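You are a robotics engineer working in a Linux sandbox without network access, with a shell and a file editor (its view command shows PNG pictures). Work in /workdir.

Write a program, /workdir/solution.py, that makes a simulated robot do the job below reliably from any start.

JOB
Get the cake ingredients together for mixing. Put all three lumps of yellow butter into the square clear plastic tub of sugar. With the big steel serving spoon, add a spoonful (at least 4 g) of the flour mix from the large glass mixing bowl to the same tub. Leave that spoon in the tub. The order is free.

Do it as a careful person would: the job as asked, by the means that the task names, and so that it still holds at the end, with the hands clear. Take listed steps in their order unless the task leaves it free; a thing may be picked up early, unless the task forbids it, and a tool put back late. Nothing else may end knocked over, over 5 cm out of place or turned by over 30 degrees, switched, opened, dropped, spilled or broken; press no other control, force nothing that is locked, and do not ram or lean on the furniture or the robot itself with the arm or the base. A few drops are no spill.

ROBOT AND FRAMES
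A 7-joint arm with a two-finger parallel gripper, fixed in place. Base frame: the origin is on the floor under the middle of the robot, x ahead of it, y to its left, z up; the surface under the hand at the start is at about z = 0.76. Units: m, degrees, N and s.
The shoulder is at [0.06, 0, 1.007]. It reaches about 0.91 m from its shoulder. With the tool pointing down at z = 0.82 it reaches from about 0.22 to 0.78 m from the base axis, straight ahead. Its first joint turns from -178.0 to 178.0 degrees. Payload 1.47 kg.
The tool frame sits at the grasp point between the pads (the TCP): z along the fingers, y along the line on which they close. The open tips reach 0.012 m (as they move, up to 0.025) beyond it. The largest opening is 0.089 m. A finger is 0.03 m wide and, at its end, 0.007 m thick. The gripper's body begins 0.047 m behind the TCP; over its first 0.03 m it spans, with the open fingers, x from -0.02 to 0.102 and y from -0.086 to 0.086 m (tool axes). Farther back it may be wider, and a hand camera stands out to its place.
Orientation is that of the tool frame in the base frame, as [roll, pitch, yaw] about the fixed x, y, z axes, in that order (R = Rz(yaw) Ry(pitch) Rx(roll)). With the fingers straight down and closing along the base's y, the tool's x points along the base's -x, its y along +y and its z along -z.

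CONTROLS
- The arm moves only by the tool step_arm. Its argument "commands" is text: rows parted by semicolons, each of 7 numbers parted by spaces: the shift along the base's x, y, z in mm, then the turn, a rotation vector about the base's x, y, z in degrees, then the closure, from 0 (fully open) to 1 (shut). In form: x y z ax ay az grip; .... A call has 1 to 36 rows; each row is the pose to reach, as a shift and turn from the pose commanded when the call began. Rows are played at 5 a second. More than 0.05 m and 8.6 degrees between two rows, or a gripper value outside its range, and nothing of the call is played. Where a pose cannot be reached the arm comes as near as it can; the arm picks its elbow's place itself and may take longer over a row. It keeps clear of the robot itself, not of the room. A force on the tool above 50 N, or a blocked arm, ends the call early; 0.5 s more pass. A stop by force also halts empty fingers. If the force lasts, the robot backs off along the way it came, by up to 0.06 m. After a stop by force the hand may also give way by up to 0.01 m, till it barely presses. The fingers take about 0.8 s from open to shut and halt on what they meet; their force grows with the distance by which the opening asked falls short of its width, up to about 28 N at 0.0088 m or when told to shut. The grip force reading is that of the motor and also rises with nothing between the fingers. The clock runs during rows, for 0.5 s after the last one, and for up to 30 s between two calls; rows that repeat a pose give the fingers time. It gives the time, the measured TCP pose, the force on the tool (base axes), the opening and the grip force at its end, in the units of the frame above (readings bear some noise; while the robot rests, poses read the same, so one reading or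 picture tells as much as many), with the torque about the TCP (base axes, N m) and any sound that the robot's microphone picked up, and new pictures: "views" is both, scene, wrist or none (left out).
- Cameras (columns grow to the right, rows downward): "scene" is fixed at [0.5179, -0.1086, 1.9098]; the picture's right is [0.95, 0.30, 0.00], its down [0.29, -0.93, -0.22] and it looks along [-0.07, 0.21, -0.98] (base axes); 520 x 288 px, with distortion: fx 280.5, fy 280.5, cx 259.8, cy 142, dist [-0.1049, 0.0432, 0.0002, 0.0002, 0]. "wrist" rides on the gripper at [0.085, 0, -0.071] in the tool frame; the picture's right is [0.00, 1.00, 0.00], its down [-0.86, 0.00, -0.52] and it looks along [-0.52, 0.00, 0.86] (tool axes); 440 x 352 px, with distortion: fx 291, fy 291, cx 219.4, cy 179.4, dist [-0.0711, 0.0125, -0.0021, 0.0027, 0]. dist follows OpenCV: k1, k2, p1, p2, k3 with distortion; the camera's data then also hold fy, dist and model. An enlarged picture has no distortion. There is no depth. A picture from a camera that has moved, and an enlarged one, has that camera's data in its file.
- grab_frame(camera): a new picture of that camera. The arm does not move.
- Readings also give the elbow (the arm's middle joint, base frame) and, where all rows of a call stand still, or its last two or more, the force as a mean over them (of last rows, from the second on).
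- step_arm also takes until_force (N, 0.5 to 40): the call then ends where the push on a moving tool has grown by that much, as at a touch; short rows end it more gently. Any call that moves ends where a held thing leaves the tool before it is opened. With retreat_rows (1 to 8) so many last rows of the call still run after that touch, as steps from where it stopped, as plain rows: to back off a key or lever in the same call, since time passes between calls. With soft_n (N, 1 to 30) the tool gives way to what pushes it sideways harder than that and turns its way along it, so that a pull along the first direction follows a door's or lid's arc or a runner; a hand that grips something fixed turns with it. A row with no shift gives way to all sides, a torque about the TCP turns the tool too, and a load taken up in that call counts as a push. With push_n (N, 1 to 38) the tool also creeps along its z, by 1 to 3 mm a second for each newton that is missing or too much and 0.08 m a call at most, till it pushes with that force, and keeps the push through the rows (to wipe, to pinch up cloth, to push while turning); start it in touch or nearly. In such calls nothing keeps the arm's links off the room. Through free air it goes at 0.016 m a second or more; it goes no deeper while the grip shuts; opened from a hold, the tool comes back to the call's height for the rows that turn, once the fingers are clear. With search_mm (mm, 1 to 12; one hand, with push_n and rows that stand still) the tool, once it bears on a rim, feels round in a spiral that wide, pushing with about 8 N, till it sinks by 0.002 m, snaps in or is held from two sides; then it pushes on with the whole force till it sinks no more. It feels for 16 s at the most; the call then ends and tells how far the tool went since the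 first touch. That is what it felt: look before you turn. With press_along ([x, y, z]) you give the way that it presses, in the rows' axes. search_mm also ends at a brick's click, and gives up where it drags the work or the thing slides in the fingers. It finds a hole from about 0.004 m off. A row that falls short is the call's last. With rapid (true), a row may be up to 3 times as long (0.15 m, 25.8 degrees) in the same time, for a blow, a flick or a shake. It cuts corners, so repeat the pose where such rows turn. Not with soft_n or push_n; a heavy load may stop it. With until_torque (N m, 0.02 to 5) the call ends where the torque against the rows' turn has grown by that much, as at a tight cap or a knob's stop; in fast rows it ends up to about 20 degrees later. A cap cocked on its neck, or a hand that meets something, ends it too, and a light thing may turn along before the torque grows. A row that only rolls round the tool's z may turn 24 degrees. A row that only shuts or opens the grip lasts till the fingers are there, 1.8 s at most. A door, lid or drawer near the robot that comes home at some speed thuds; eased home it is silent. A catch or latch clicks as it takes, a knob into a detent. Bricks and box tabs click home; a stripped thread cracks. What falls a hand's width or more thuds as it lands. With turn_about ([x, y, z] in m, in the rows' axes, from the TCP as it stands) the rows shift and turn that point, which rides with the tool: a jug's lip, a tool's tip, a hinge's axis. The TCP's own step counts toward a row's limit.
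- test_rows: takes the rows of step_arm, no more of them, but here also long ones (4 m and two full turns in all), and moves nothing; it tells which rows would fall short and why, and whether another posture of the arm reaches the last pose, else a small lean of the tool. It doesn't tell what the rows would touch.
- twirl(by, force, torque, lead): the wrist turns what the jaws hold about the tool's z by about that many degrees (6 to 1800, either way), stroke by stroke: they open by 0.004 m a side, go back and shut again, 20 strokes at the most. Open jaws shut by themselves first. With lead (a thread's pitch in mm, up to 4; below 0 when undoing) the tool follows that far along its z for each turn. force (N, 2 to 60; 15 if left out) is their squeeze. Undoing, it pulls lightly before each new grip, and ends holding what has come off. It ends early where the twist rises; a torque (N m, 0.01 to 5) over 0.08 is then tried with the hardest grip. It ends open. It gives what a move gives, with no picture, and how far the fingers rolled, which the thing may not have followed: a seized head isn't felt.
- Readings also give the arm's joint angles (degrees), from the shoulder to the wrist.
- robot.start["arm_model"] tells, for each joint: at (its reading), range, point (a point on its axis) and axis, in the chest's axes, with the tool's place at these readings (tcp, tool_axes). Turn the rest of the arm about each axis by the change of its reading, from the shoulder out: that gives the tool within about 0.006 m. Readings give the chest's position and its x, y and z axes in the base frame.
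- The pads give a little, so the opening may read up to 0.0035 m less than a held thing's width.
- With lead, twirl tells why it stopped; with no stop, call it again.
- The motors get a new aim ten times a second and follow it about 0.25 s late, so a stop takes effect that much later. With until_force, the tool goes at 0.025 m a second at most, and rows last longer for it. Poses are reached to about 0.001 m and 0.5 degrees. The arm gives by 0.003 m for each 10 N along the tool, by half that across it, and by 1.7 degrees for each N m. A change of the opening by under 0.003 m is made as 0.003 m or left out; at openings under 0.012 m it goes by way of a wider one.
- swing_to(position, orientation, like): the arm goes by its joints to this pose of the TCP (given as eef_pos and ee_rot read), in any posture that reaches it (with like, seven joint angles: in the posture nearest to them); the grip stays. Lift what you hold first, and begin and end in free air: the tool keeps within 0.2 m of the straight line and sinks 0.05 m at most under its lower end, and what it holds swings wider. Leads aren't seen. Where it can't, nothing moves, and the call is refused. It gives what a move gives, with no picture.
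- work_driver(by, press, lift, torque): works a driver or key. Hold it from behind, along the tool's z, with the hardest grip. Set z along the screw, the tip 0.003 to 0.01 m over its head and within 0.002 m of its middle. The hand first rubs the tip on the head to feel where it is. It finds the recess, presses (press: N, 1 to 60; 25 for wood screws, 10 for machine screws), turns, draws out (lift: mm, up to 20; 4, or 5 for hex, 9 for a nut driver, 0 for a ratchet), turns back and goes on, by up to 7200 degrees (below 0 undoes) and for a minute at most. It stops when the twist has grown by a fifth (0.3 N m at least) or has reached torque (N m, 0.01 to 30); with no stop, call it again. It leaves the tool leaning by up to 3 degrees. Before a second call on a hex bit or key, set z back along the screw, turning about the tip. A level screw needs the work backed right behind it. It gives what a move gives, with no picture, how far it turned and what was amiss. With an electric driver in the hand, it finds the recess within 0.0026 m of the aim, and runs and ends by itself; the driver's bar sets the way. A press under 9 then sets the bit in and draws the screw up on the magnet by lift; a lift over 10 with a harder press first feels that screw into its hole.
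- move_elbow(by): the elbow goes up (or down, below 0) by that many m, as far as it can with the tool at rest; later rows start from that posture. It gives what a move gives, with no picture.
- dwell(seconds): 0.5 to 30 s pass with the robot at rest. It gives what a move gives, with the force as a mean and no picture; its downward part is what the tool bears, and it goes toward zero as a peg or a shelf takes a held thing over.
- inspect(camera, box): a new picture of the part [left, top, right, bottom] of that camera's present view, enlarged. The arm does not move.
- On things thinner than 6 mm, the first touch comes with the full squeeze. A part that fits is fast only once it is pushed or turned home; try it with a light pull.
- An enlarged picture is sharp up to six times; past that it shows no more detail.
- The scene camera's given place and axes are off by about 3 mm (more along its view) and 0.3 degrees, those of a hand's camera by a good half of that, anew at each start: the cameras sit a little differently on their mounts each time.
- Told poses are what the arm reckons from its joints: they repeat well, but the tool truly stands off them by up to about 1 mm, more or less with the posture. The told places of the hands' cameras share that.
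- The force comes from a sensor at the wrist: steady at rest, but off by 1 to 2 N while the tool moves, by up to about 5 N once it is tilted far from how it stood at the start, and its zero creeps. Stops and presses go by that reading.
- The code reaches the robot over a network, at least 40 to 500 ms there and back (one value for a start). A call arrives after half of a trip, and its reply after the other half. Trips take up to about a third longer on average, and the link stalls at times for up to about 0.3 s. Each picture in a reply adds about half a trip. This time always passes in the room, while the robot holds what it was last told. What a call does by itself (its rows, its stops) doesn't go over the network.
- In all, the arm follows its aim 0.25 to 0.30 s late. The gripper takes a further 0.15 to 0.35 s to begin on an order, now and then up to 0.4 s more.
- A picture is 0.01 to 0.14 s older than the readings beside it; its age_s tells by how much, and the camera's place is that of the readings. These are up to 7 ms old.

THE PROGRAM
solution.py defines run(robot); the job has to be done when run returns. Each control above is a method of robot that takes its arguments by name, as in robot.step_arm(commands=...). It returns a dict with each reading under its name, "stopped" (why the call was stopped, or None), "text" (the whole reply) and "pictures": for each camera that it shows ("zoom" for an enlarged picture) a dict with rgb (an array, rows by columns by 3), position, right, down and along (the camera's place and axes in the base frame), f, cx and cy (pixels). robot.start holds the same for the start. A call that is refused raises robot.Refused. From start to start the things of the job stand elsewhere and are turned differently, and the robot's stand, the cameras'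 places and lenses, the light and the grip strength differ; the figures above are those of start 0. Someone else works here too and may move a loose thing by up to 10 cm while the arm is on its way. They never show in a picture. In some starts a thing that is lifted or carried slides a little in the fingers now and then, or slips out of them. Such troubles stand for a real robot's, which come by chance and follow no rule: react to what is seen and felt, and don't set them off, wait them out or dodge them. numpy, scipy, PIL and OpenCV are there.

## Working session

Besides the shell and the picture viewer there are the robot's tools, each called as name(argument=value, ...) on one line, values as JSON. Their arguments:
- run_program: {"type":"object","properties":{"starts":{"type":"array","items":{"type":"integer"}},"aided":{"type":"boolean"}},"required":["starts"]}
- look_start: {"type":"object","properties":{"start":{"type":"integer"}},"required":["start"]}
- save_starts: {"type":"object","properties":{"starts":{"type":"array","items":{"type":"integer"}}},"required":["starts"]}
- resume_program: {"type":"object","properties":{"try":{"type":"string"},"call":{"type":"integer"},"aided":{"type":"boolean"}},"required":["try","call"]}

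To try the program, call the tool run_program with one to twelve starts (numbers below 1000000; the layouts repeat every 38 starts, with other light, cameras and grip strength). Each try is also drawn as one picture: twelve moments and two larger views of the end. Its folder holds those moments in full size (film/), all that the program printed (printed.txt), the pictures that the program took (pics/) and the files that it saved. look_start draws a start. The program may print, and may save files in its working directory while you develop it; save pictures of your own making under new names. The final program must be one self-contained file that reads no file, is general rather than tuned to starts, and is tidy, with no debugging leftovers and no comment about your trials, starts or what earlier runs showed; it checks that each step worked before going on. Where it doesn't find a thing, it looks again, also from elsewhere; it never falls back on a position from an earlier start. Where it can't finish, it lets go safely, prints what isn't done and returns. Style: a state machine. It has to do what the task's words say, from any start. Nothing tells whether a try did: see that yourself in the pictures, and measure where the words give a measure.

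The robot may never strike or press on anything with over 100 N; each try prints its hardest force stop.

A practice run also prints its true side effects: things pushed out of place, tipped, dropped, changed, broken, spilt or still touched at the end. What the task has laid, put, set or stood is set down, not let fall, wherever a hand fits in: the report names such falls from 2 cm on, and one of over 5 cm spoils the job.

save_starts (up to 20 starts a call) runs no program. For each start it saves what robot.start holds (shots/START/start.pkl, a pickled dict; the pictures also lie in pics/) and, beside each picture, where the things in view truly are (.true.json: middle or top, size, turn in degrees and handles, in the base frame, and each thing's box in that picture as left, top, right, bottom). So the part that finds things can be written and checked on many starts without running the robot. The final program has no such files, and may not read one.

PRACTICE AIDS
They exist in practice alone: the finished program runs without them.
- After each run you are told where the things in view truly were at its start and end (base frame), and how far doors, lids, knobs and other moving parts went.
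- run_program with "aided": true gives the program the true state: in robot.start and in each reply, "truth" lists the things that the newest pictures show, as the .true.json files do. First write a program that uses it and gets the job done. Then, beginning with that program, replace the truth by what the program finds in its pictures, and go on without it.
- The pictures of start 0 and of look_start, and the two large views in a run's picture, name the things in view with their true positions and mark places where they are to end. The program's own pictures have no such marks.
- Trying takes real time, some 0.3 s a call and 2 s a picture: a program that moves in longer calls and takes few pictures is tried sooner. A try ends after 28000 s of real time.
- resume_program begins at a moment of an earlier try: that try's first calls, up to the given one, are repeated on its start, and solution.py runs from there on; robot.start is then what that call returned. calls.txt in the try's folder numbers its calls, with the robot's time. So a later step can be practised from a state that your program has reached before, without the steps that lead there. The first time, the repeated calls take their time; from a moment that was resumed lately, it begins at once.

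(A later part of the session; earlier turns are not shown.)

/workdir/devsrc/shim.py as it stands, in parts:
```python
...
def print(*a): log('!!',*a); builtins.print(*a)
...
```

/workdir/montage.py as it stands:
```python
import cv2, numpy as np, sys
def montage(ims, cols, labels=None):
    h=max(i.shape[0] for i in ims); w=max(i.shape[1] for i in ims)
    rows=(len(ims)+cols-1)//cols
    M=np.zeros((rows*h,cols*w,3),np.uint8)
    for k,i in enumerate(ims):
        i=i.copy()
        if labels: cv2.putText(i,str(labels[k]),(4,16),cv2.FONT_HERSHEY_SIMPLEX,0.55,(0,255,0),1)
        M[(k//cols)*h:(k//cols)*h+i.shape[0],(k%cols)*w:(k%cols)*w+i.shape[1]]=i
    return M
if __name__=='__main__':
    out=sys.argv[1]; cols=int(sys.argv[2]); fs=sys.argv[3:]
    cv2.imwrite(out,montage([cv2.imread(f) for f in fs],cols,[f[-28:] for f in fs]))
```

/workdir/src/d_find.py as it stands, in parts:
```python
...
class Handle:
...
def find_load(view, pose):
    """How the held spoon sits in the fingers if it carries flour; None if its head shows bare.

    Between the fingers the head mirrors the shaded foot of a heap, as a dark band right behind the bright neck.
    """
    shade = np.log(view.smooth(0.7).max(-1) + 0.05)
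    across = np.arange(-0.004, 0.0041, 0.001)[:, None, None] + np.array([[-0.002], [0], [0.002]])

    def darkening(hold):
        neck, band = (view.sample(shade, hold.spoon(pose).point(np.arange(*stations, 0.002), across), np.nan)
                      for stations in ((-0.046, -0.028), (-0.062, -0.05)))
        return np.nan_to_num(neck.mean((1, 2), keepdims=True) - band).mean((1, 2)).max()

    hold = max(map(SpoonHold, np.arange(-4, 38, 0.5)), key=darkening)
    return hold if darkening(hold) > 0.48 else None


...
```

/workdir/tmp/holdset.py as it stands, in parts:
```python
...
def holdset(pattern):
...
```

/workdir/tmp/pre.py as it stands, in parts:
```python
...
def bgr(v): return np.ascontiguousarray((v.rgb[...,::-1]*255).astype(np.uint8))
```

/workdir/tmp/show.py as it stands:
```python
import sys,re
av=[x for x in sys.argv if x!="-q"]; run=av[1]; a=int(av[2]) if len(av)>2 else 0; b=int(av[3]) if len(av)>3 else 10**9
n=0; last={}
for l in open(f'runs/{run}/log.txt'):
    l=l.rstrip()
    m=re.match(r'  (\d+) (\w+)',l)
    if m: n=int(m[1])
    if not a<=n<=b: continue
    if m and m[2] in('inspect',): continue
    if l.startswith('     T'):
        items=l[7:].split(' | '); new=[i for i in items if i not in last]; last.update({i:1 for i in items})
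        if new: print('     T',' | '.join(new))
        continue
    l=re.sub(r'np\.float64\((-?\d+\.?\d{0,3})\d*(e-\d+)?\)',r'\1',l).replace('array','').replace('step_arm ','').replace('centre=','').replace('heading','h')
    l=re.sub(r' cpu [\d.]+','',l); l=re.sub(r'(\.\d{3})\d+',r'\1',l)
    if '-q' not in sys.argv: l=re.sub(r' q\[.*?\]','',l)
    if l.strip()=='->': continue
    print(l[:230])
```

View /workdir/tmp/m.png

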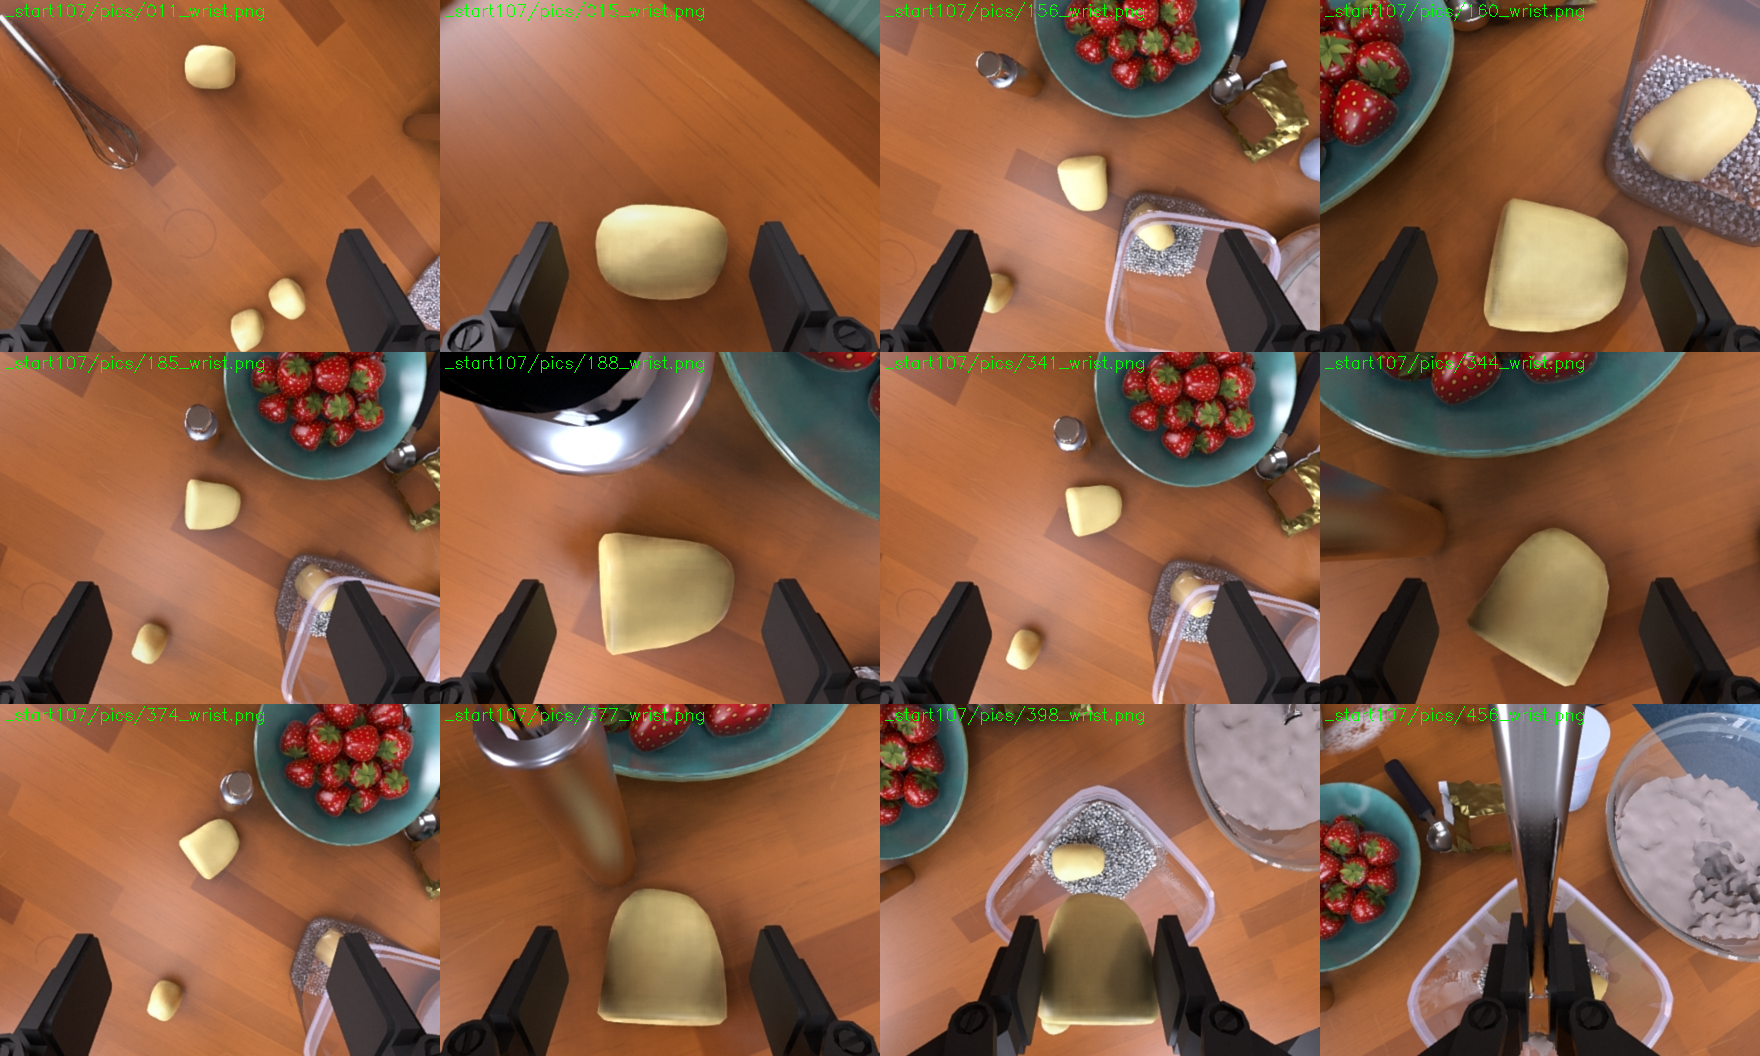

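```bash
cd /workdir; R=runs/024_start107/pics; python montage.py tmp/m.png 4 $R/444_wrist.png $R/449_wrist.png $R/451_wrist.png $R/453_wrist.png $R/456_wrist.png $R/465_wrist.png $(ls runs/024_start102/pics/*wrist.png | tail -6); python tmp/show.py 024_start107 408 1000 | cut -c1-200; for s in 102 103; do echo == $s; python tmp/show.py 024_start$s | awk '/size_up_spoon/{p=1} p' | grep -v 'swing_to\|grab_frame\|dwell\|     T' | cut -c1-200; done
```

```text
  408 grab_frame wrist
     T piece [0.371, 0.592, 0.807] y77.0 t53 | tub [0.345, 0.609, 0.831] y-29.0 t0 | piece [0.344, 0.576, 0.796] y64.0 t85 | piece [0.345, 0.63, 0.792] y-90.0 t54 | spoon [0.398, 0.623, 0.998] y-164.0
     H [-2.5  1.  16.5] pitch 18 yaw -0 tilt 32 | believed [ 4.1 -0.  16. ] SpoonHold(pitch=15.0)
   -> (Tub(([0.348, 0.61 , 0.902]), yaw=-29.546), SpoonHold(pitch=15.5))
STATE pour
  409 t943.5 p[0.36, 0.613, 0.966] rot[179.9, -44.4, 15.5] F[0.3, -0.2, -0.9] gap 0.008 sq 28.1 ask 0.000
  410 dwell t945.5 p[0.36, 0.613, 0.966] rot[179.9, -44.4, 15.5] F[0.11, -0.32, -0.77] M[0.06, -0.03, 0.08] gap 0.008 sq 27.7
  411 grab_frame wrist
     T spoon [0.37, 0.616, 0.952] y-165.0 t63
     H [-2.7 -0.2 17.2] pitch 18 yaw -0 tilt 63 | believed [ 4.2 -0.  16.1] SpoonHold(pitch=15.5)
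   -> True
STATE leave_spoon
  412 t949.2 p[0.365, 0.614, 0.944] rot[-179.8, -32.3, 15.1] F[0.0, -0.5, -0.6] gap 0.008 sq 27.8 ask 0.000
  413 t952.1 p[0.365, 0.614, 0.910] rot[-179.8, -32.3, 15.1] F[-0.1, -0.7, -0.6] gap 0.008 sq 27.9 ask 0.000 stopped in row 7: the force on the tool changed by as much as was asked
  414 t953.8 p[0.369, 0.615, 0.908] rot[-179.8, -30.1, 15.0] F[-0.8, 0.0, -0.6] gap 0.008 sq 27.8 ask 0.000 stopped in row 3: the force on the tool changed by as much as was asked
  415 t955.6 p[0.369, 0.615, 0.908] rot[179.7, -30.2, 15.3] F[-0.2, -0.5, -0.2] gap 0.03 sq 0.1 ask 0.030
  416 t958.2 p[0.354, 0.611, 0.954] rot[179.7, -30.2, 15.3] F[-0.1, -0.5, -0.4] gap 0.030 sq 0.0 ask 0.030
  417 t961.0 p[0.354, 0.611, 1.044] rot[179.7, -30.2, 15.3] F[-0.2, -0.5, -0.2] gap 0.03 sq 0.0 ask 0.030
STATE check
  418 t964.4 p[0.350, 0.614, 1.120] rot[179.7, -20.3, 65.2] F[-0.5, -0.7, -0.7] gap 0.088 sq 0.0 ask 0.088
  419 grab_frame wrist
     T piece [0.371, 0.592, 0.806] y77.0 t54 | tub [0.345, 0.608, 0.831] y-28.0 t0 | piece [0.345, 0.576, 0.796] y65.0 t85 | piece [0.346, 0.63, 0.792] y-89.0 t54 | spoon [0.377, 0.618, 0.867] y-169.0
!! Not done. Not known to be in the tub: 1 of the lumps of butter.
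== 102
STATE size_up_spoon
  129 t268.5 p[0.679, -0.066, 1.064] rot[-180.0, -19.3, -5.9] F[-0.3, -0.2, -0.2] gap 0.088 sq 0.1 ask 0.088
   -> (([ 0.657, -0.068,  0.866]), Spoon(([ 0.703, -0.058,  0.833]), h=6.717, tilt=33.583))
STATE grip_spoon
  131 t271.6 p[0.671, -0.062, 0.888] rot[-179.8, -27.3, 6.7] F[-0.2, 0.1, -0.1] gap 0.029 sq 0.0 ask 0.030
  132 t274.7 p[0.695, -0.059, 0.843] rot[-179.9, -27.3, 6.7] F[0.0, 0.2, -0.1] gap 0.029 sq 0.2 ask 0.030
  133 t276.3 p[0.695, -0.059, 0.843] rot[180.0, -27.3, 6.8] F[0.2, -0.7, 0.0] gap 0.008 sq 28.0 ask 0.000
   -> SpoonHold(pitch=6)
STATE scoop
  134 t280.1 p[0.690, -0.06, 0.888] rot[179.9, 1.2, 6.9] F[-0.2, 0.3, -0.5] gap 0.008 sq 28.1 ask 0.000
     H [ 1.8 -0.6 11.3] pitch 11 yaw 0 tilt 10 | believed [ 2.7  0.  13.7] SpoonHold(pitch=6)
   -> SpoonHold(pitch=10.0)
STATE level_spoon
  136 t285.5 p[0.677, -0.119, 0.976] rot[180.0, 8.2, -40.5] F[-0.3, 0.2, -0.9] gap 0.008 sq 27.7 ask 0.000
     H [ 1.6  0.5 11. ] pitch 11 yaw -1 tilt 3 | believed [ 3.3  0.  14.7] SpoonHold(pitch=10.0)
   -> SpoonHold(pitch=9.5)
STATE carry_spoon
  138 t289.5 p[0.651, 0.164, 0.976] rot[180.0, 7.8, -40.5] F[0.1, 0.1, -0.9] gap 0.008 sq 27.9 ask 0.000
     H [ 0.1  0.1 12. ] pitch 15 yaw 0 tilt 7 | believed [ 3.2  0.  14.6] SpoonHold(pitch=9.5)
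   -> (Tub(([0.6  , 0.204, 0.902]), yaw=5.240), SpoonHold(pitch=11.0))
STATE pour
  140 t295.7 p[0.610, 0.195, 0.965] rot[179.9, -48.4, -39.4] F[-0.3, 0.0, -0.8] gap 0.008 sq 28.1 ask 0.000
     H [-1.7 -0.2 13. ] pitch 17 yaw 1 tilt 66 | believed [ 3.4  0.  15. ] SpoonHold(pitch=11.0)
  143 t301.1 p[0.610, 0.195, 0.965] rot[179.9, -48.4, -39.5] F[-0.2, 0.0, -0.6] gap 0.008 sq 28.0 ask 0.000
     H [-1.7 -0.2 13. ] pitch 17 yaw 1 tilt 66 | believed [ 3.4  0.  15. ] SpoonHold(pitch=11.0)
   -> False
STATE leave_spoon
  146 t305.8 p[0.611, 0.194, 0.949] rot[-179.9, -38.6, -39.7] F[0.1, 0.1, -0.5] gap 0.008 sq 27.6 ask 0.000
  147 t309.2 p[0.611, 0.194, 0.895] rot[-179.9, -38.5, -39.8] F[-0.6, 0.4, -0.1] gap 0.008 sq 28.2 ask 0.000 stopped in row 10: the force on the tool changed by as much as was asked
  148 t310.6 p[0.615, 0.191, 0.892] rot[179.7, -35.6, -39.6] F[-0.5, 0.4, 0.0] gap 0.008 sq 28.5 ask 0.000
  149 t312.0 p[0.615, 0.191, 0.892] rot[179.7, -35.6, -39.6] F[-0.7, 0.3, -0.2] gap 0.03 sq 0.0 ask 0.030
  150 t314.2 p[0.601, 0.202, 0.936] rot[179.8, -35.6, -39.6] F[0.0, 0.0, -0.2] gap 0.03 sq 0.2 ask 0.030
  151 t316.7 p[0.602, 0.202, 1.027] rot[179.7, -35.6, -39.6] F[-0.3, -0.1, 0.0] gap 0.03 sq 0.0 ask 0.030
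STATE check
  152 t320.4 p[0.604, 0.206, 1.120] rot[180.0, -20.1, 20.6] F[0.3, 0.3, -0.3] gap 0.088 sq 0.0 ask 0.088
!! Not done. Not known to be in the tub: a spoonful of flour.
== 103
STATE size_up_spoon
  108 t230.7 p[0.677, -0.061, 1.064] rot[180.0, -20.1, -5.9] F[0.0, -0.2, 0.3] gap 0.088 sq 0.1 ask 0.088
   -> (([ 0.656, -0.067,  0.866]), Spoon(([ 0.702, -0.057,  0.833]), h=6.631, tilt=33.481))
STATE grip_spoon
  111 t235.5 p[0.669, -0.061, 0.886] rot[179.6, -27.4, 6.6] F[0.4, -0.1, 0.5] gap 0.029 sq 0.0 ask 0.030
  112 t238.4 p[0.693, -0.058, 0.842] rot[179.5, -27.4, 6.6] F[0.0, -0.2, 0.5] gap 0.029 sq 0.0 ask 0.030
  113 t240.0 p[0.692, -0.058, 0.842] rot[179.4, -27.4, 7.2] F[0.0, -1.1, 0.6] gap 0.008 sq 27.5 ask 0.000
   -> SpoonHold(pitch=6)
STATE scoop
  114 t243.8 p[0.688, -0.058, 0.887] rot[179.8, 1.0, 6.8] F[-0.2, 0.3, -0.5] gap 0.008 sq 27.3 ask 0.000
     H [ 3.5  0.6 13.3] pitch 8 yaw -1 tilt 7 | believed [ 2.7 -0.  13.7] SpoonHold(pitch=6)
   -> SpoonHold(pitch=10.0)
STATE level_spoon
  116 t249.1 p[0.670, 0.000, 0.975] rot[179.8, 8.0, 46.0] F[0.0, 0.1, -0.5] gap 0.008 sq 28.6 ask 0.000
     H [ 4.2 -0.5 11.6] pitch 9 yaw 0 tilt 1 | believed [ 3.3 -0.  14.7] SpoonHold(pitch=10.0)
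   -> SpoonHold(pitch=9.5)
STATE carry_spoon
  118 t253.0 p[0.475, 0.165, 0.975] rot[179.9, 7.6, 45.9] F[-0.1, 0.3, -0.5] gap 0.008 sq 28.0 ask 0.000
     H [ 4.4 -0.4 12.5] pitch 8 yaw 0 tilt 1 | believed [ 3.2 -0.  14.6] SpoonHold(pitch=9.5)
!! carry_spoon: the flour is no longer on the spoon
STATE recover
  121 t259.2 p[0.666, -0.004, 0.992] rot[179.6, -4.2, 46.1] F[-0.3, 0.2, -0.5] gap 0.008 sq 28.1 ask 0.000
     H [ 3.9  0.1 12.7] pitch 8 yaw 0 tilt 13 | believed [ 3.2 -0.  14.6] SpoonHold(pitch=9.5)
     H [ 3.9  0.1 12.7] pitch 8 yaw 0 tilt 13 | believed [ 3.2 -0.  14.6] SpoonHold(pitch=9.5)
STATE level_spoon
  124 t263.7 p[0.670, -0.000, 0.975] rot[179.8, 7.6, 46.0] F[0.1, -0.1, -0.5] gap 0.008 sq 27.9 ask 0.000
     H [ 3.5  0.5 12.6] pitch 8 yaw -0 tilt 1 | believed [ 3.2  0.  14.6] SpoonHold(pitch=9.5)
   -> SpoonHold(pitch=10.5)
STATE carry_spoon
  126 t267.7 p[0.475, 0.165, 0.975] rot[179.9, 8.6, 46.0] F[-0.2, 0.1, -1.2] gap 0.008 sq 27.9 ask 0.000
     H [ 4.6 -0.3 12.7] pitch 10 yaw -0 tilt 1 | believed [ 3.4  0.  14.9] SpoonHold(pitch=10.5)
!! carry_spoon: the flour is no longer on the spoon
STATE recover
  129 t274.0 p[0.666, -0.004, 0.992] rot[179.8, -3.3, 46.3] F[-0.2, 0.0, -0.6] gap 0.008 sq 28.0 ask 0.000
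     H [ 3.3 -0.3 12.9] pitch 8 yaw -0 tilt 12 | believed [ 3.4  0.  14.9] SpoonHold(pitch=10.5)
     H [ 3.3 -0.3 12.9] pitch 8 yaw -0 tilt 12 | believed [ 3.4  0.  14.9] SpoonHold(pitch=10.5)
STATE level_spoon
  132 t277.9 p[0.670, 0.000, 0.975] rot[179.8, 8.5, 46.2] F[-0.1, 0.1, -0.6] gap 0.008 sq 27.1 ask 0.000
     H [ 4.4 -0.2 12.7] pitch 10 yaw 0 tilt 1 | believed [ 3.4  0.  14.9] SpoonHold(pitch=10.5)
   -> SpoonHold(pitch=10.5)
STATE carry_spoon
  134 t281.8 p[0.475, 0.165, 0.975] rot[179.9, 8.5, 46.2] F[-0.1, 0.1, -1.0] gap 0.008 sq 27.6 ask 0.000
     H [ 3.9  0.4 12.8] pitch 10 yaw 0 tilt 1 | believed [ 3.4  0.  14.9] SpoonHold(pitch=10.5)
   -> (Tub(([0.429, 0.116, 0.902]), yaw=1.301), SpoonHold(pitch=10.0))
STATE pour
  136 t288.0 p[0.437, 0.126, 0.962] rot[179.5, -49.7, 46.6] F[0.1, -0.6, 0.3] gap 0.008 sq 28.0 ask 0.000
     H [ 2.8  0.4 12. ] pitch 8 yaw 1 tilt 58 | believed [ 3.3 -0.  14.7] SpoonHold(pitch=10.0)
   -> True
STATE leave_spoon
  139 t292.9 p[0.441, 0.130, 0.948] rot[179.8, -38.1, 46.3] F[0.1, -0.3, -0.1] gap 0.008 sq 27.8 ask 0.000
  140 t296.6 p[0.442, 0.130, 0.883] rot[179.3, -37.8, 46.6] F[0.0, -0.4, 0.5] gap 0.008 sq 28.0 ask 0.000
  141 t297.9 p[0.441, 0.130, 0.883] rot[179.4, -37.8, 46.6] F[-0.1, -0.8, 0.3] gap 0.008 sq 28.3 ask 0.000
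  142 t299.5 p[0.441, 0.130, 0.883] rot[179.4, -37.8, 46.6] F[-0.1, -0.7, 0.8] gap 0.030 sq 0.1 ask 0.030
  143 t301.6 p[0.428, 0.117, 0.926] rot[179.7, -38.1, 46.4] F[0.0, -0.4, 0.5] gap 0.030 sq 0.0 ask 0.030
  144 t304.2 p[0.429, 0.116, 1.017] rot[179.7, -38.1, 46.4] F[0.3, -0.5, 0.5] gap 0.030 sq 0.1 ask 0.030
STATE check
  145 t307.1 p[0.433, 0.117, 1.119] rot[179.8, -19.9, 17.5] F[0.1, -0.1, 0.5] gap 0.088 sq 0.1 ask 0.088
!! Done: the butter, a spoonful of flour and the spoon are in the tub.
```

View /workdir/tmp/m.png

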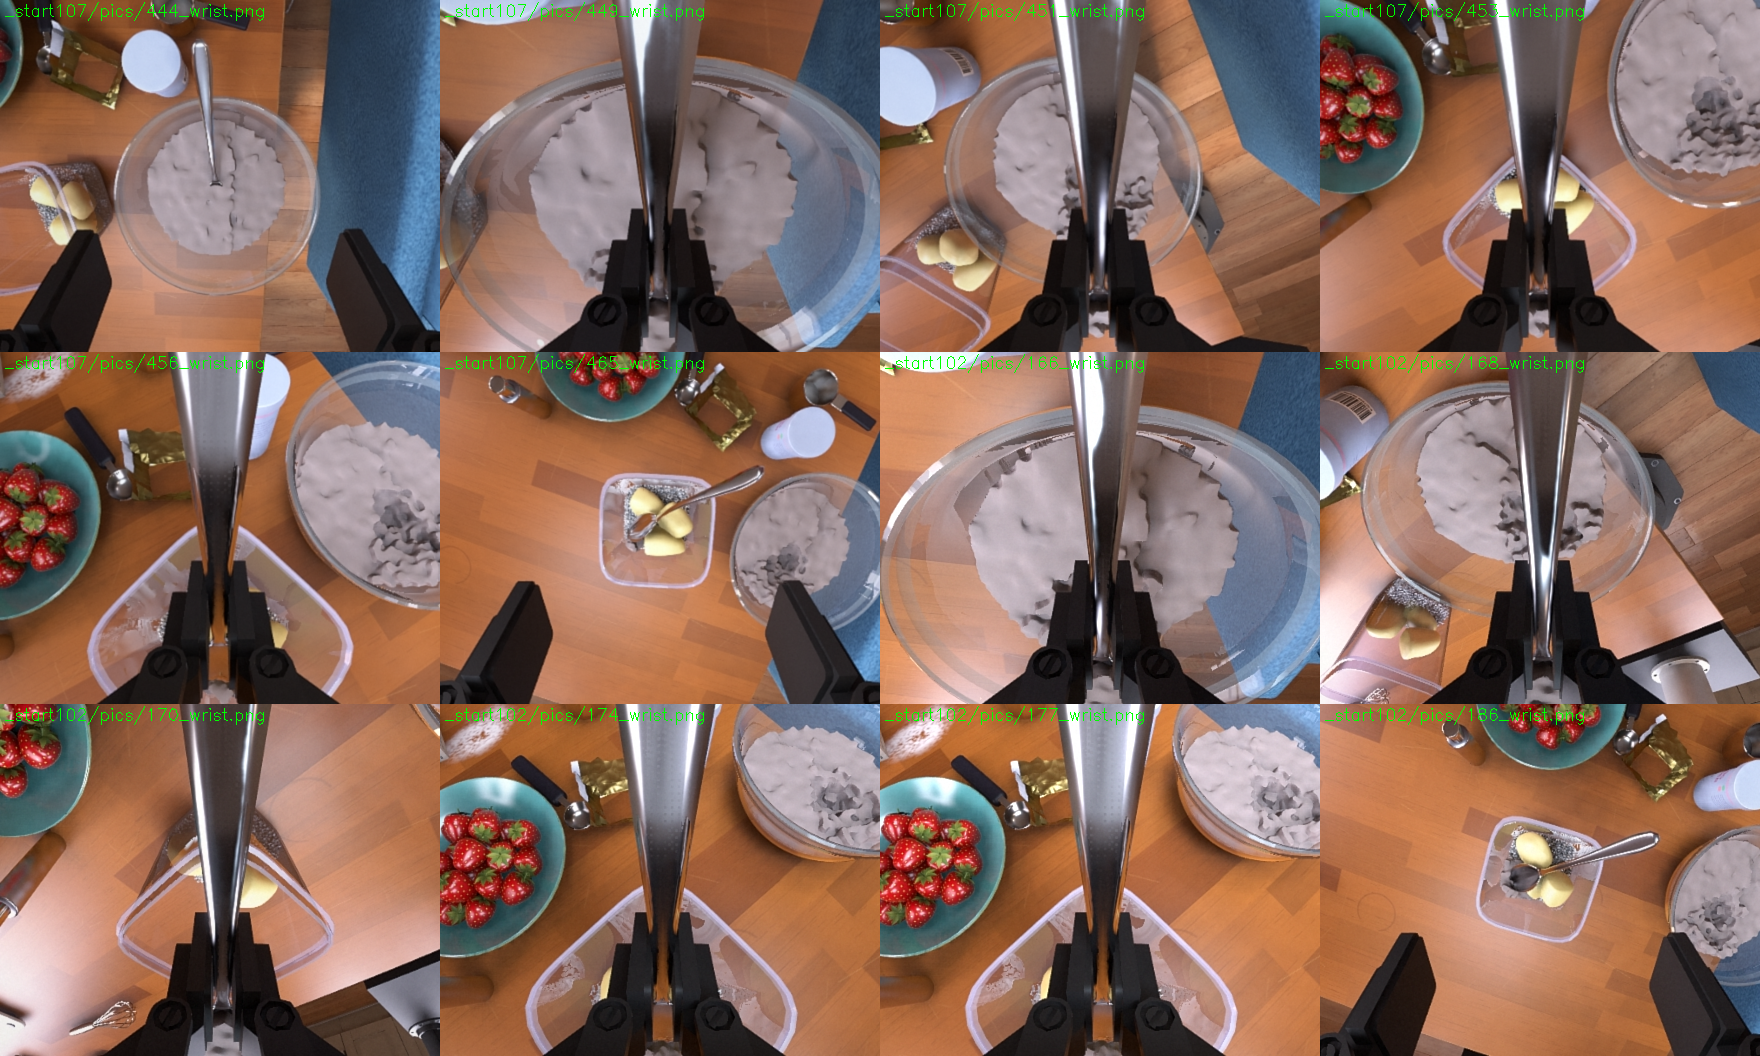

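```bash
cd /workdir; python - <<'E'
import cv2,numpy as np,glob
R='runs/024_start107/'
a=cv2.imread(R+'pics/465_wrist.png'); b=cv2.imread(R+'pics/444_wrist.png')
f=sorted(glob.glob(R+'film/*')); print([ (x,cv2.imread(x).shape) for x in f[-2:]])
a=cv2.resize(a[80:300,130:440],None,fx=3,fy=3,interpolation=cv2.INTER_CUBIC)
b=cv2.resize(b[80:300,0:310],None,fx=3,fy=3,interpolation=cv2.INTER_CUBIC)
c=cv2.imread(f[-1]); d=cv2.imread(f[-2])
h,w=c.shape[:2]
c=cv2.resize(c[int(.2*h):int(.7*h),int(.25*w):int(.65*w)],(930,660),interpolation=cv2.INTER_CUBIC)
d=cv2.resize(d[int(.2*h):int(.7*h),int(.25*w):int(.65*w)],(930,660),interpolation=cv2.INTER_CUBIC)
cv2.imwrite('tmp/m.png',np.vstack([np.hstack([b,a]),np.hstack([d,c])]))
E
tail -5 runs/024_start107/calls.txt
```

```text
[('runs/024_start107/film/10_868s.png', (400, 640, 3)), ('runs/024_start107/film/11_965s.png', (400, 640, 3))]
415 955.6 s step_arm
416 958.2 s step_arm
417 961.0 s step_arm
418 964.4 s step_arm
419 964.8 s grab_frame
```

View /workdir/tmp/m.png

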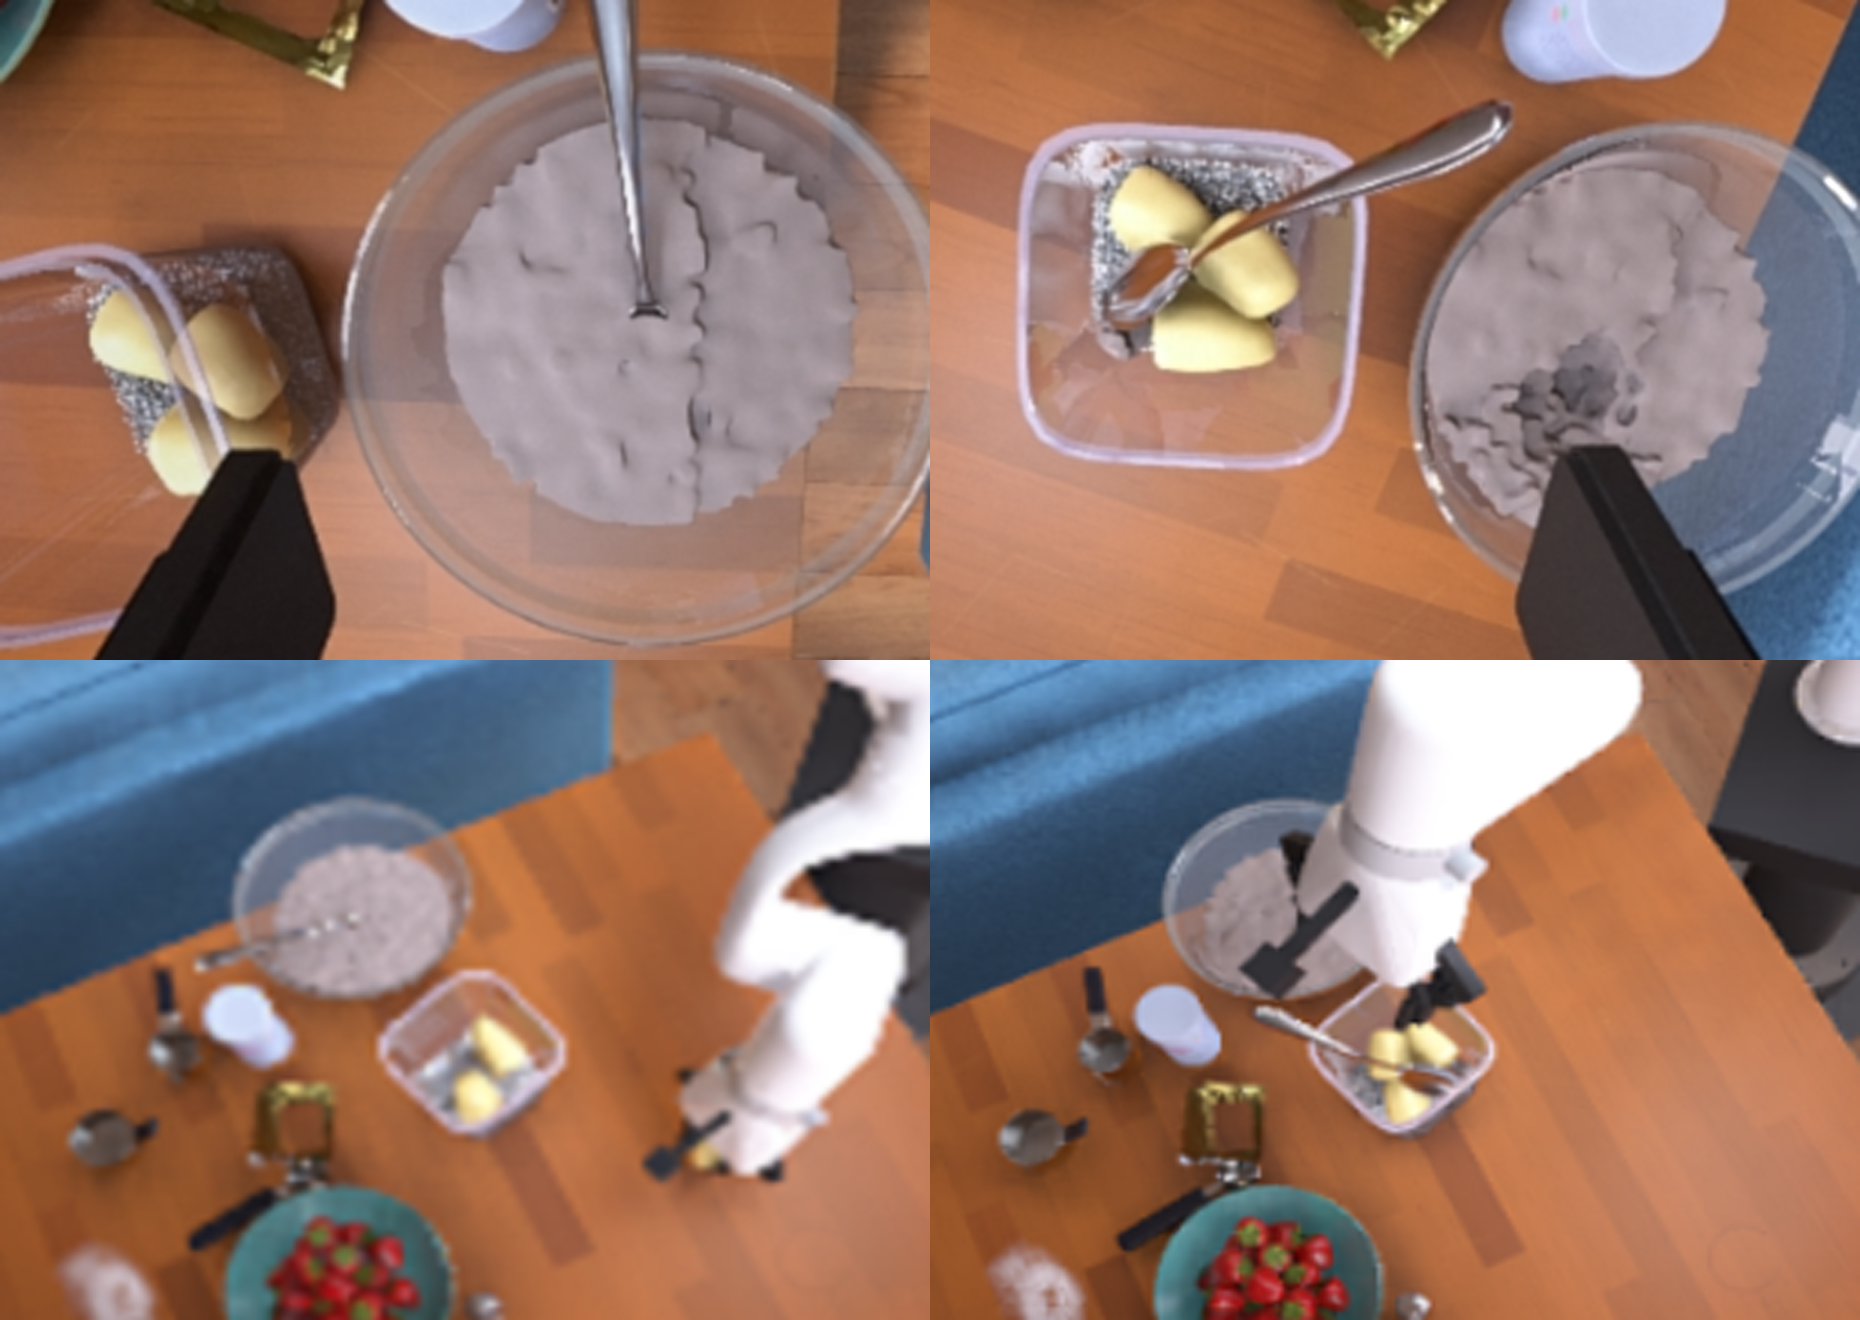

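```bash
cd /workdir; cat > solution.py <<'E'
def run(robot):
    robot.dwell(seconds=2)
    robot.grab_frame(camera="scene")
    robot.grab_frame(camera="wrist")
E
```

```text
(no output)
```

resume_program(try="runs/024_start107", call=405)

```text
start 107: the program ran to its end; ended at 936 s after 3 calls; force stops 0; side effects: spilled 6 ml or g; spoon is still touched; something was spilt; picture: runs/025_start107/film.png
truly, at the start (base frame, m): butter piece middle [0.123, 0.603, 0.784], turned 51.0 degrees; clear plastic tub middle [0.345, 0.61, 0.831], turned -29.0 degrees; butter piece middle [0.016, 0.876, 0.789], turned -89.0 degrees; butter piece middle [0.076, 0.556, 0.782], turned -152.0 degrees; steel serving spoon middle [0.539, 0.525, 0.833], turned -128.0 degrees; large glass mixing bowl middle [0.51, 0.486, 0.813], turned -45.0 degrees
truly, at the end (base frame, m): butter piece middle [0.371, 0.592, 0.807], turned 77.0 degrees; clear plastic tub middle [0.345, 0.609, 0.831], turned -29.0 degrees; butter piece middle [0.344, 0.576, 0.797], turned 64.0 degrees; butter piece middle [0.345, 0.63, 0.792], turned -90.0 degrees; steel serving spoon middle [0.553, 0.476, 0.986], turned -164.0 degrees; large glass mixing bowl middle [0.51, 0.486, 0.813], turned -45.0 degrees; baking powder lid middle [0.56, 0.634, 0.857], turned -60.0 degrees; white baking powder tub middle [0.56, 0.634, 0.81], turned -60.0 degrees; narrow steel measuring cup middle [0.637, 0.65, 0.791], turned 30.0 degrees; gold butter wrapper middle [0.493, 0.707, 0.788], turned -67.0 degrees; wide steel measuring cup middle [0.631, 0.775, 0.808], turned -71.0 degrees; strawberry middle [0.426, 0.8, 0.788], turned -123.0 degrees; black measuring spoon middle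 [0.497, 0.796, 0.768], turned -37.0 degrees; strawberry middle [0.402, 0.795, 0.78], turned -89.0 degrees; strawberry middle [0.43, 0.84, 0.804], turned -63.0 degrees; strawberry middle [0.364, 0.803, 0.781], turned 53.0 degrees
truly, parts that move: salt mill plunger slides from 0 (shut) to 16 (open) mm: -0 at the start, -0 to -0 on the way, -0 at the end
```

resume_program(try="runs/024_start107", call=403)

```text
start 107: the program ran to its end; ended at 929 s after 3 calls; force stops 0; side effects: spoon is still touched; something was spilt; picture: runs/026_start107/film.png
truly, at the start (base frame, m): butter piece middle [0.123, 0.603, 0.784], turned 51.0 degrees; clear plastic tub middle [0.345, 0.61, 0.831], turned -29.0 degrees; butter piece middle [0.016, 0.876, 0.789], turned -89.0 degrees; butter piece middle [0.076, 0.556, 0.782], turned -152.0 degrees; steel serving spoon middle [0.539, 0.525, 0.833], turned -128.0 degrees; large glass mixing bowl middle [0.51, 0.486, 0.813], turned -45.0 degrees
truly, at the end (base frame, m): butter piece middle [0.371, 0.592, 0.807], turned 77.0 degrees; clear plastic tub middle [0.345, 0.609, 0.831], turned -29.0 degrees; butter piece middle [0.344, 0.576, 0.797], turned 64.0 degrees; butter piece middle [0.345, 0.63, 0.792], turned -90.0 degrees; steel serving spoon middle [0.528, 0.516, 0.872], turned -128.0 degrees; large glass mixing bowl middle [0.51, 0.486, 0.813], turned -45.0 degrees; baking powder lid middle [0.56, 0.634, 0.857], turned -60.0 degrees; white baking powder tub middle [0.56, 0.634, 0.81], turned -60.0 degrees; narrow steel measuring cup middle [0.637, 0.65, 0.791], turned 30.0 degrees; gold butter wrapper middle [0.493, 0.707, 0.788], turned -67.0 degrees; wide steel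 measuring cup middle [0.631, 0.775, 0.808], turned -71.0 degrees; black measuring spoon middle [0.497, 0.796, 0.768], turned -37.0 degrees; strawberry middle [0.426, 0.8, 0.788], turned -123.0 degrees; strawberry middle [0.402, 0.795, 0.78], turned -89.0 degrees; strawberry middle [0.364, 0.803, 0.781], turned 53.0 degrees; strawberry middle [0.399, 0.823, 0.784], turned -17.0 degrees
truly, parts that move: salt mill plunger slides from 0 (shut) to 16 (open) mm: -0 at the start, -0 to -0 on the way, -0 at the end
```

```bash
cd /workdir; ls runs/025_start107/pics | tail; ls runs | tail -3
```

```text
462_scene.json
462_scene.png
463_wrist.json
463_wrist.png
024_start99
025_start107
026_start107
```

```bash
cd /workdir; ls -ld --time-style=full-iso runs/02[2-6]* | awk '{print $7,$9}' | cut -c1-8,19-; stat -c '%y' solution.py tmp/src_024
```

```text
05:03:09 runs/022_start17
05:02:53 runs/022_start34
05:10:52 runs/023_start17
05:11:13 runs/023_start31
05:18:29 runs/023_start5
05:33:47 runs/024_start100
05:35:07 runs/024_start101
05:36:30 runs/024_start102
05:34:51 runs/024_start103
05:39:04 runs/024_start104
05:33:58 runs/024_start105
05:36:10 runs/024_start106
05:53:38 runs/024_start107
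05:33:18 runs/024_start96
05:33:40 runs/024_start97
05:37:00 runs/024_start98
05:33:31 runs/024_start99
06:36:35 runs/025_start107
07:09:42 runs/026_start107
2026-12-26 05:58:02.793572809 +0000
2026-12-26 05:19:45.026025117 +0000
```

```bash
cd /workdir; R=runs/024_start107/pics; python - <<'E'
import cv2,numpy as np
from montage import montage
R='runs/024_start107/pics/'
ims=[cv2.resize(cv2.imread(R+n+'_wrist.png'),None,fx=2,fy=2,interpolation=cv2.INTER_CUBIC) for n in ('411','432','437','449')]
cv2.imwrite('tmp/m.png',montage(ims,2,['411','432','437','449']))
E
```

```text
(no output)
```

View /workdir/tmp/m.png

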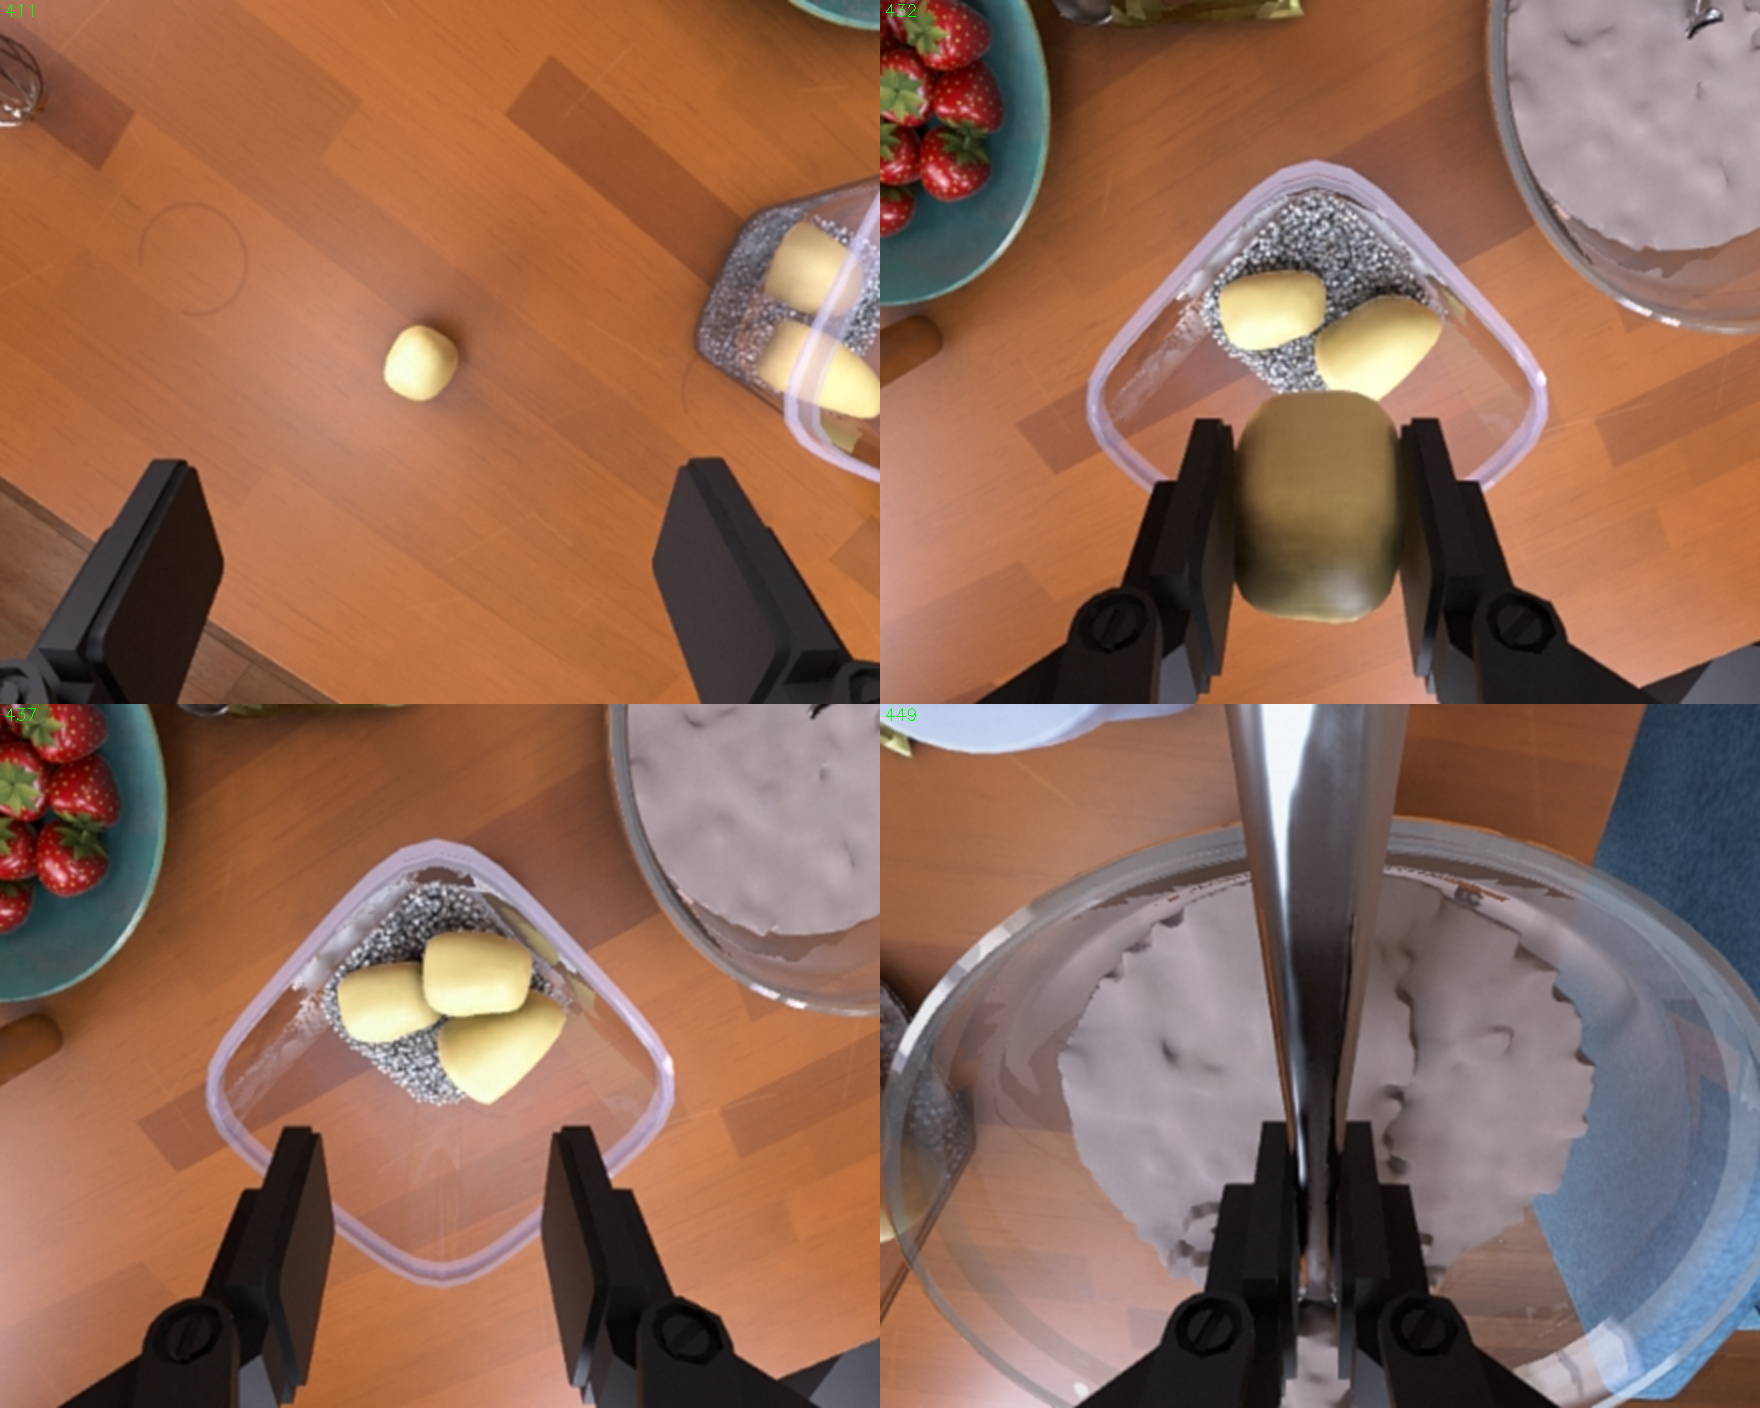

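```bash
cd /workdir; cat tmp/holdset.py; cat tmp/t16.py; cat tmp/pre.py; cat devsrc/spoon_only.py devsrc/force_refill.py
```

```text
exec(open('/workdir/tmp/pre.py').read())
import re
def holdset(pattern):
    out=[]
    for d in sorted(glob.glob('/workdir/runs/'+pattern)):
        pics=sorted(glob.glob(d+'/pics/*_wrist.png'))[1:]; k=-1; st=None
        for l in open(d+'/log.txt'):
            if l.startswith('STATE'): st=l.split()[1]
            m=re.search(r' p(\[.*?\]) rot(\[.*?\])',l)
            if m: p=np.array(eval(m[1])); R=Rotation.from_euler('xyz',eval(m[2]),degrees=True).as_matrix()
            if 'grab_frame wrist' in l: k+=1
            m=re.search(r'H \[(.*?)\] pitch (\S+) yaw (\S+) tilt (\S+)',l)
            if m and k>=0:
                h=wrap(bearing(R[:,1])+90); pose=Pose(p,h,float(np.degrees(np.arctan2(R[:,2]@toward(h),-R[2,2]))))
                if out and out[-1]['file']==pics[k]: continue
                out.append(dict(file=pics[k],state=st,pose=pose,R=R,centre=np.array(m[1].split(),float)/1000,pitch=float(m[2]),view=View(loadpic(pics[k])),run=d.split('/')[-1]))
    return out
exec(open('/workdir/tmp/holdset.py').read())
for f,b in (('022_start34/pics/028',(0.706,-0.066)),('022_start34/pics/043',(0.706,-0.066)),('023_start5/pics/030',(0.707,-0.017)),('023_start5/pics/028',(0.707,-0.017)),('023_start5/pics/050',(0.707,-0.017))):
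    print(f,find_spoon(View(loadpic(f'runs/{f}_wrist.png')),at_height(b,BOWL_RIM)))
src=open('src/d_find.py').read(); i=src.index('def find_load'); j=src.index('def shows_handle')
exec(src[i:j].replace('return hold if darkening(hold) > 0.55 else None','return hold,darkening(hold)'))
for d in holdset('02[1-9]*'):
    h,sc=find_load(d['view'],d['pose'])
    print(d['run'],d['state'][:6],(1000*d['centre']).round(),'true',d['pitch'],'fit',h.pitch,'%.2f'%sc)
import sys; sys.path.insert(0,'/workdir')
from dev import *
import time
exec(''.join(open(f).read() for f in sorted(glob.glob('/workdir/src/[a-e]_*.py'))))
np.set_printoptions(precision=3,suppress=True,linewidth=180)
def view_of(d):
    v=View.__new__(View); v.__dict__.update(d['view']); v.rgb=v.rgb.astype(np.float32)/255; return v
DATA={int(f.split('start')[1].split('/')[0]):pickle.load(open(f,'rb')) for f in sorted(glob.glob('/workdir/runs/0*/data.pkl'))}
DATA={k:d for k,d in DATA.items() if 'tub1' in d}
def tr(d,n): return [t for t in d['truth'] if n in t['name']]
def bgr(v): return np.ascontiguousarray((v.rgb[...,::-1]*255).astype(np.uint8))

def SETUP(job): job.lumps_in=3

_fl=find_load; _cnt=[0]
def find_load(view,pose):
    _cnt[0]+=1
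    return None if _cnt[0] in FAILS else _fl(view,pose)
FAILS=(1,)
```

```bash
cd /workdir; cat > tmp/t17.py <<'E'
exec(open('/workdir/tmp/holdset.py').read())
from montage import montage
src=open('src/d_find.py').read(); i=src.index('def find_load'); j=src.index('def shows_handle')
exec(src[i:j].replace('return hold if darkening(hold) > 0.48 else None','return hold,darkening(hold)'))
ims=[];lab=[]
S=holdset('02[1-4]*')
pickle.dump([{k:v for k,v in d.items() if k in('file','state','R','centre','pitch','run')}|{'p':d['pose'].p} for d in S],open('tmp/holdset.pkl','wb'))
for d in S:
    if d['state'] not in('carry_spoon','pour','level_spoon'): continue
    if d['state']=='level_spoon' and '024' in d['run']: continue
    h,sc=find_load(d['view'],d['pose'])
    im=bgr(d['view'])[272:352,190:250]
    im=cv2.resize(im,None,fx=2.4,fy=2.4,interpolation=cv2.INTER_CUBIC)
    im=np.vstack([np.zeros((36,im.shape[1],3),np.uint8),im])
    cv2.putText(im,f"{d['run'][9:]} {d['state'][:2]} {sc:.2f}",(2,14),0,0.5,(0,255,0),1)
    cv2.putText(im,f"p{d['pitch']:.0f}/{h.pitch:.0f}",(2,30),0,0.5,(0,255,0),1)
    ims.append(im)
print(len(ims))
cv2.imwrite('tmp/m.png',montage(ims,12))
E
python tmp/t17.py
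```

```text
52
```

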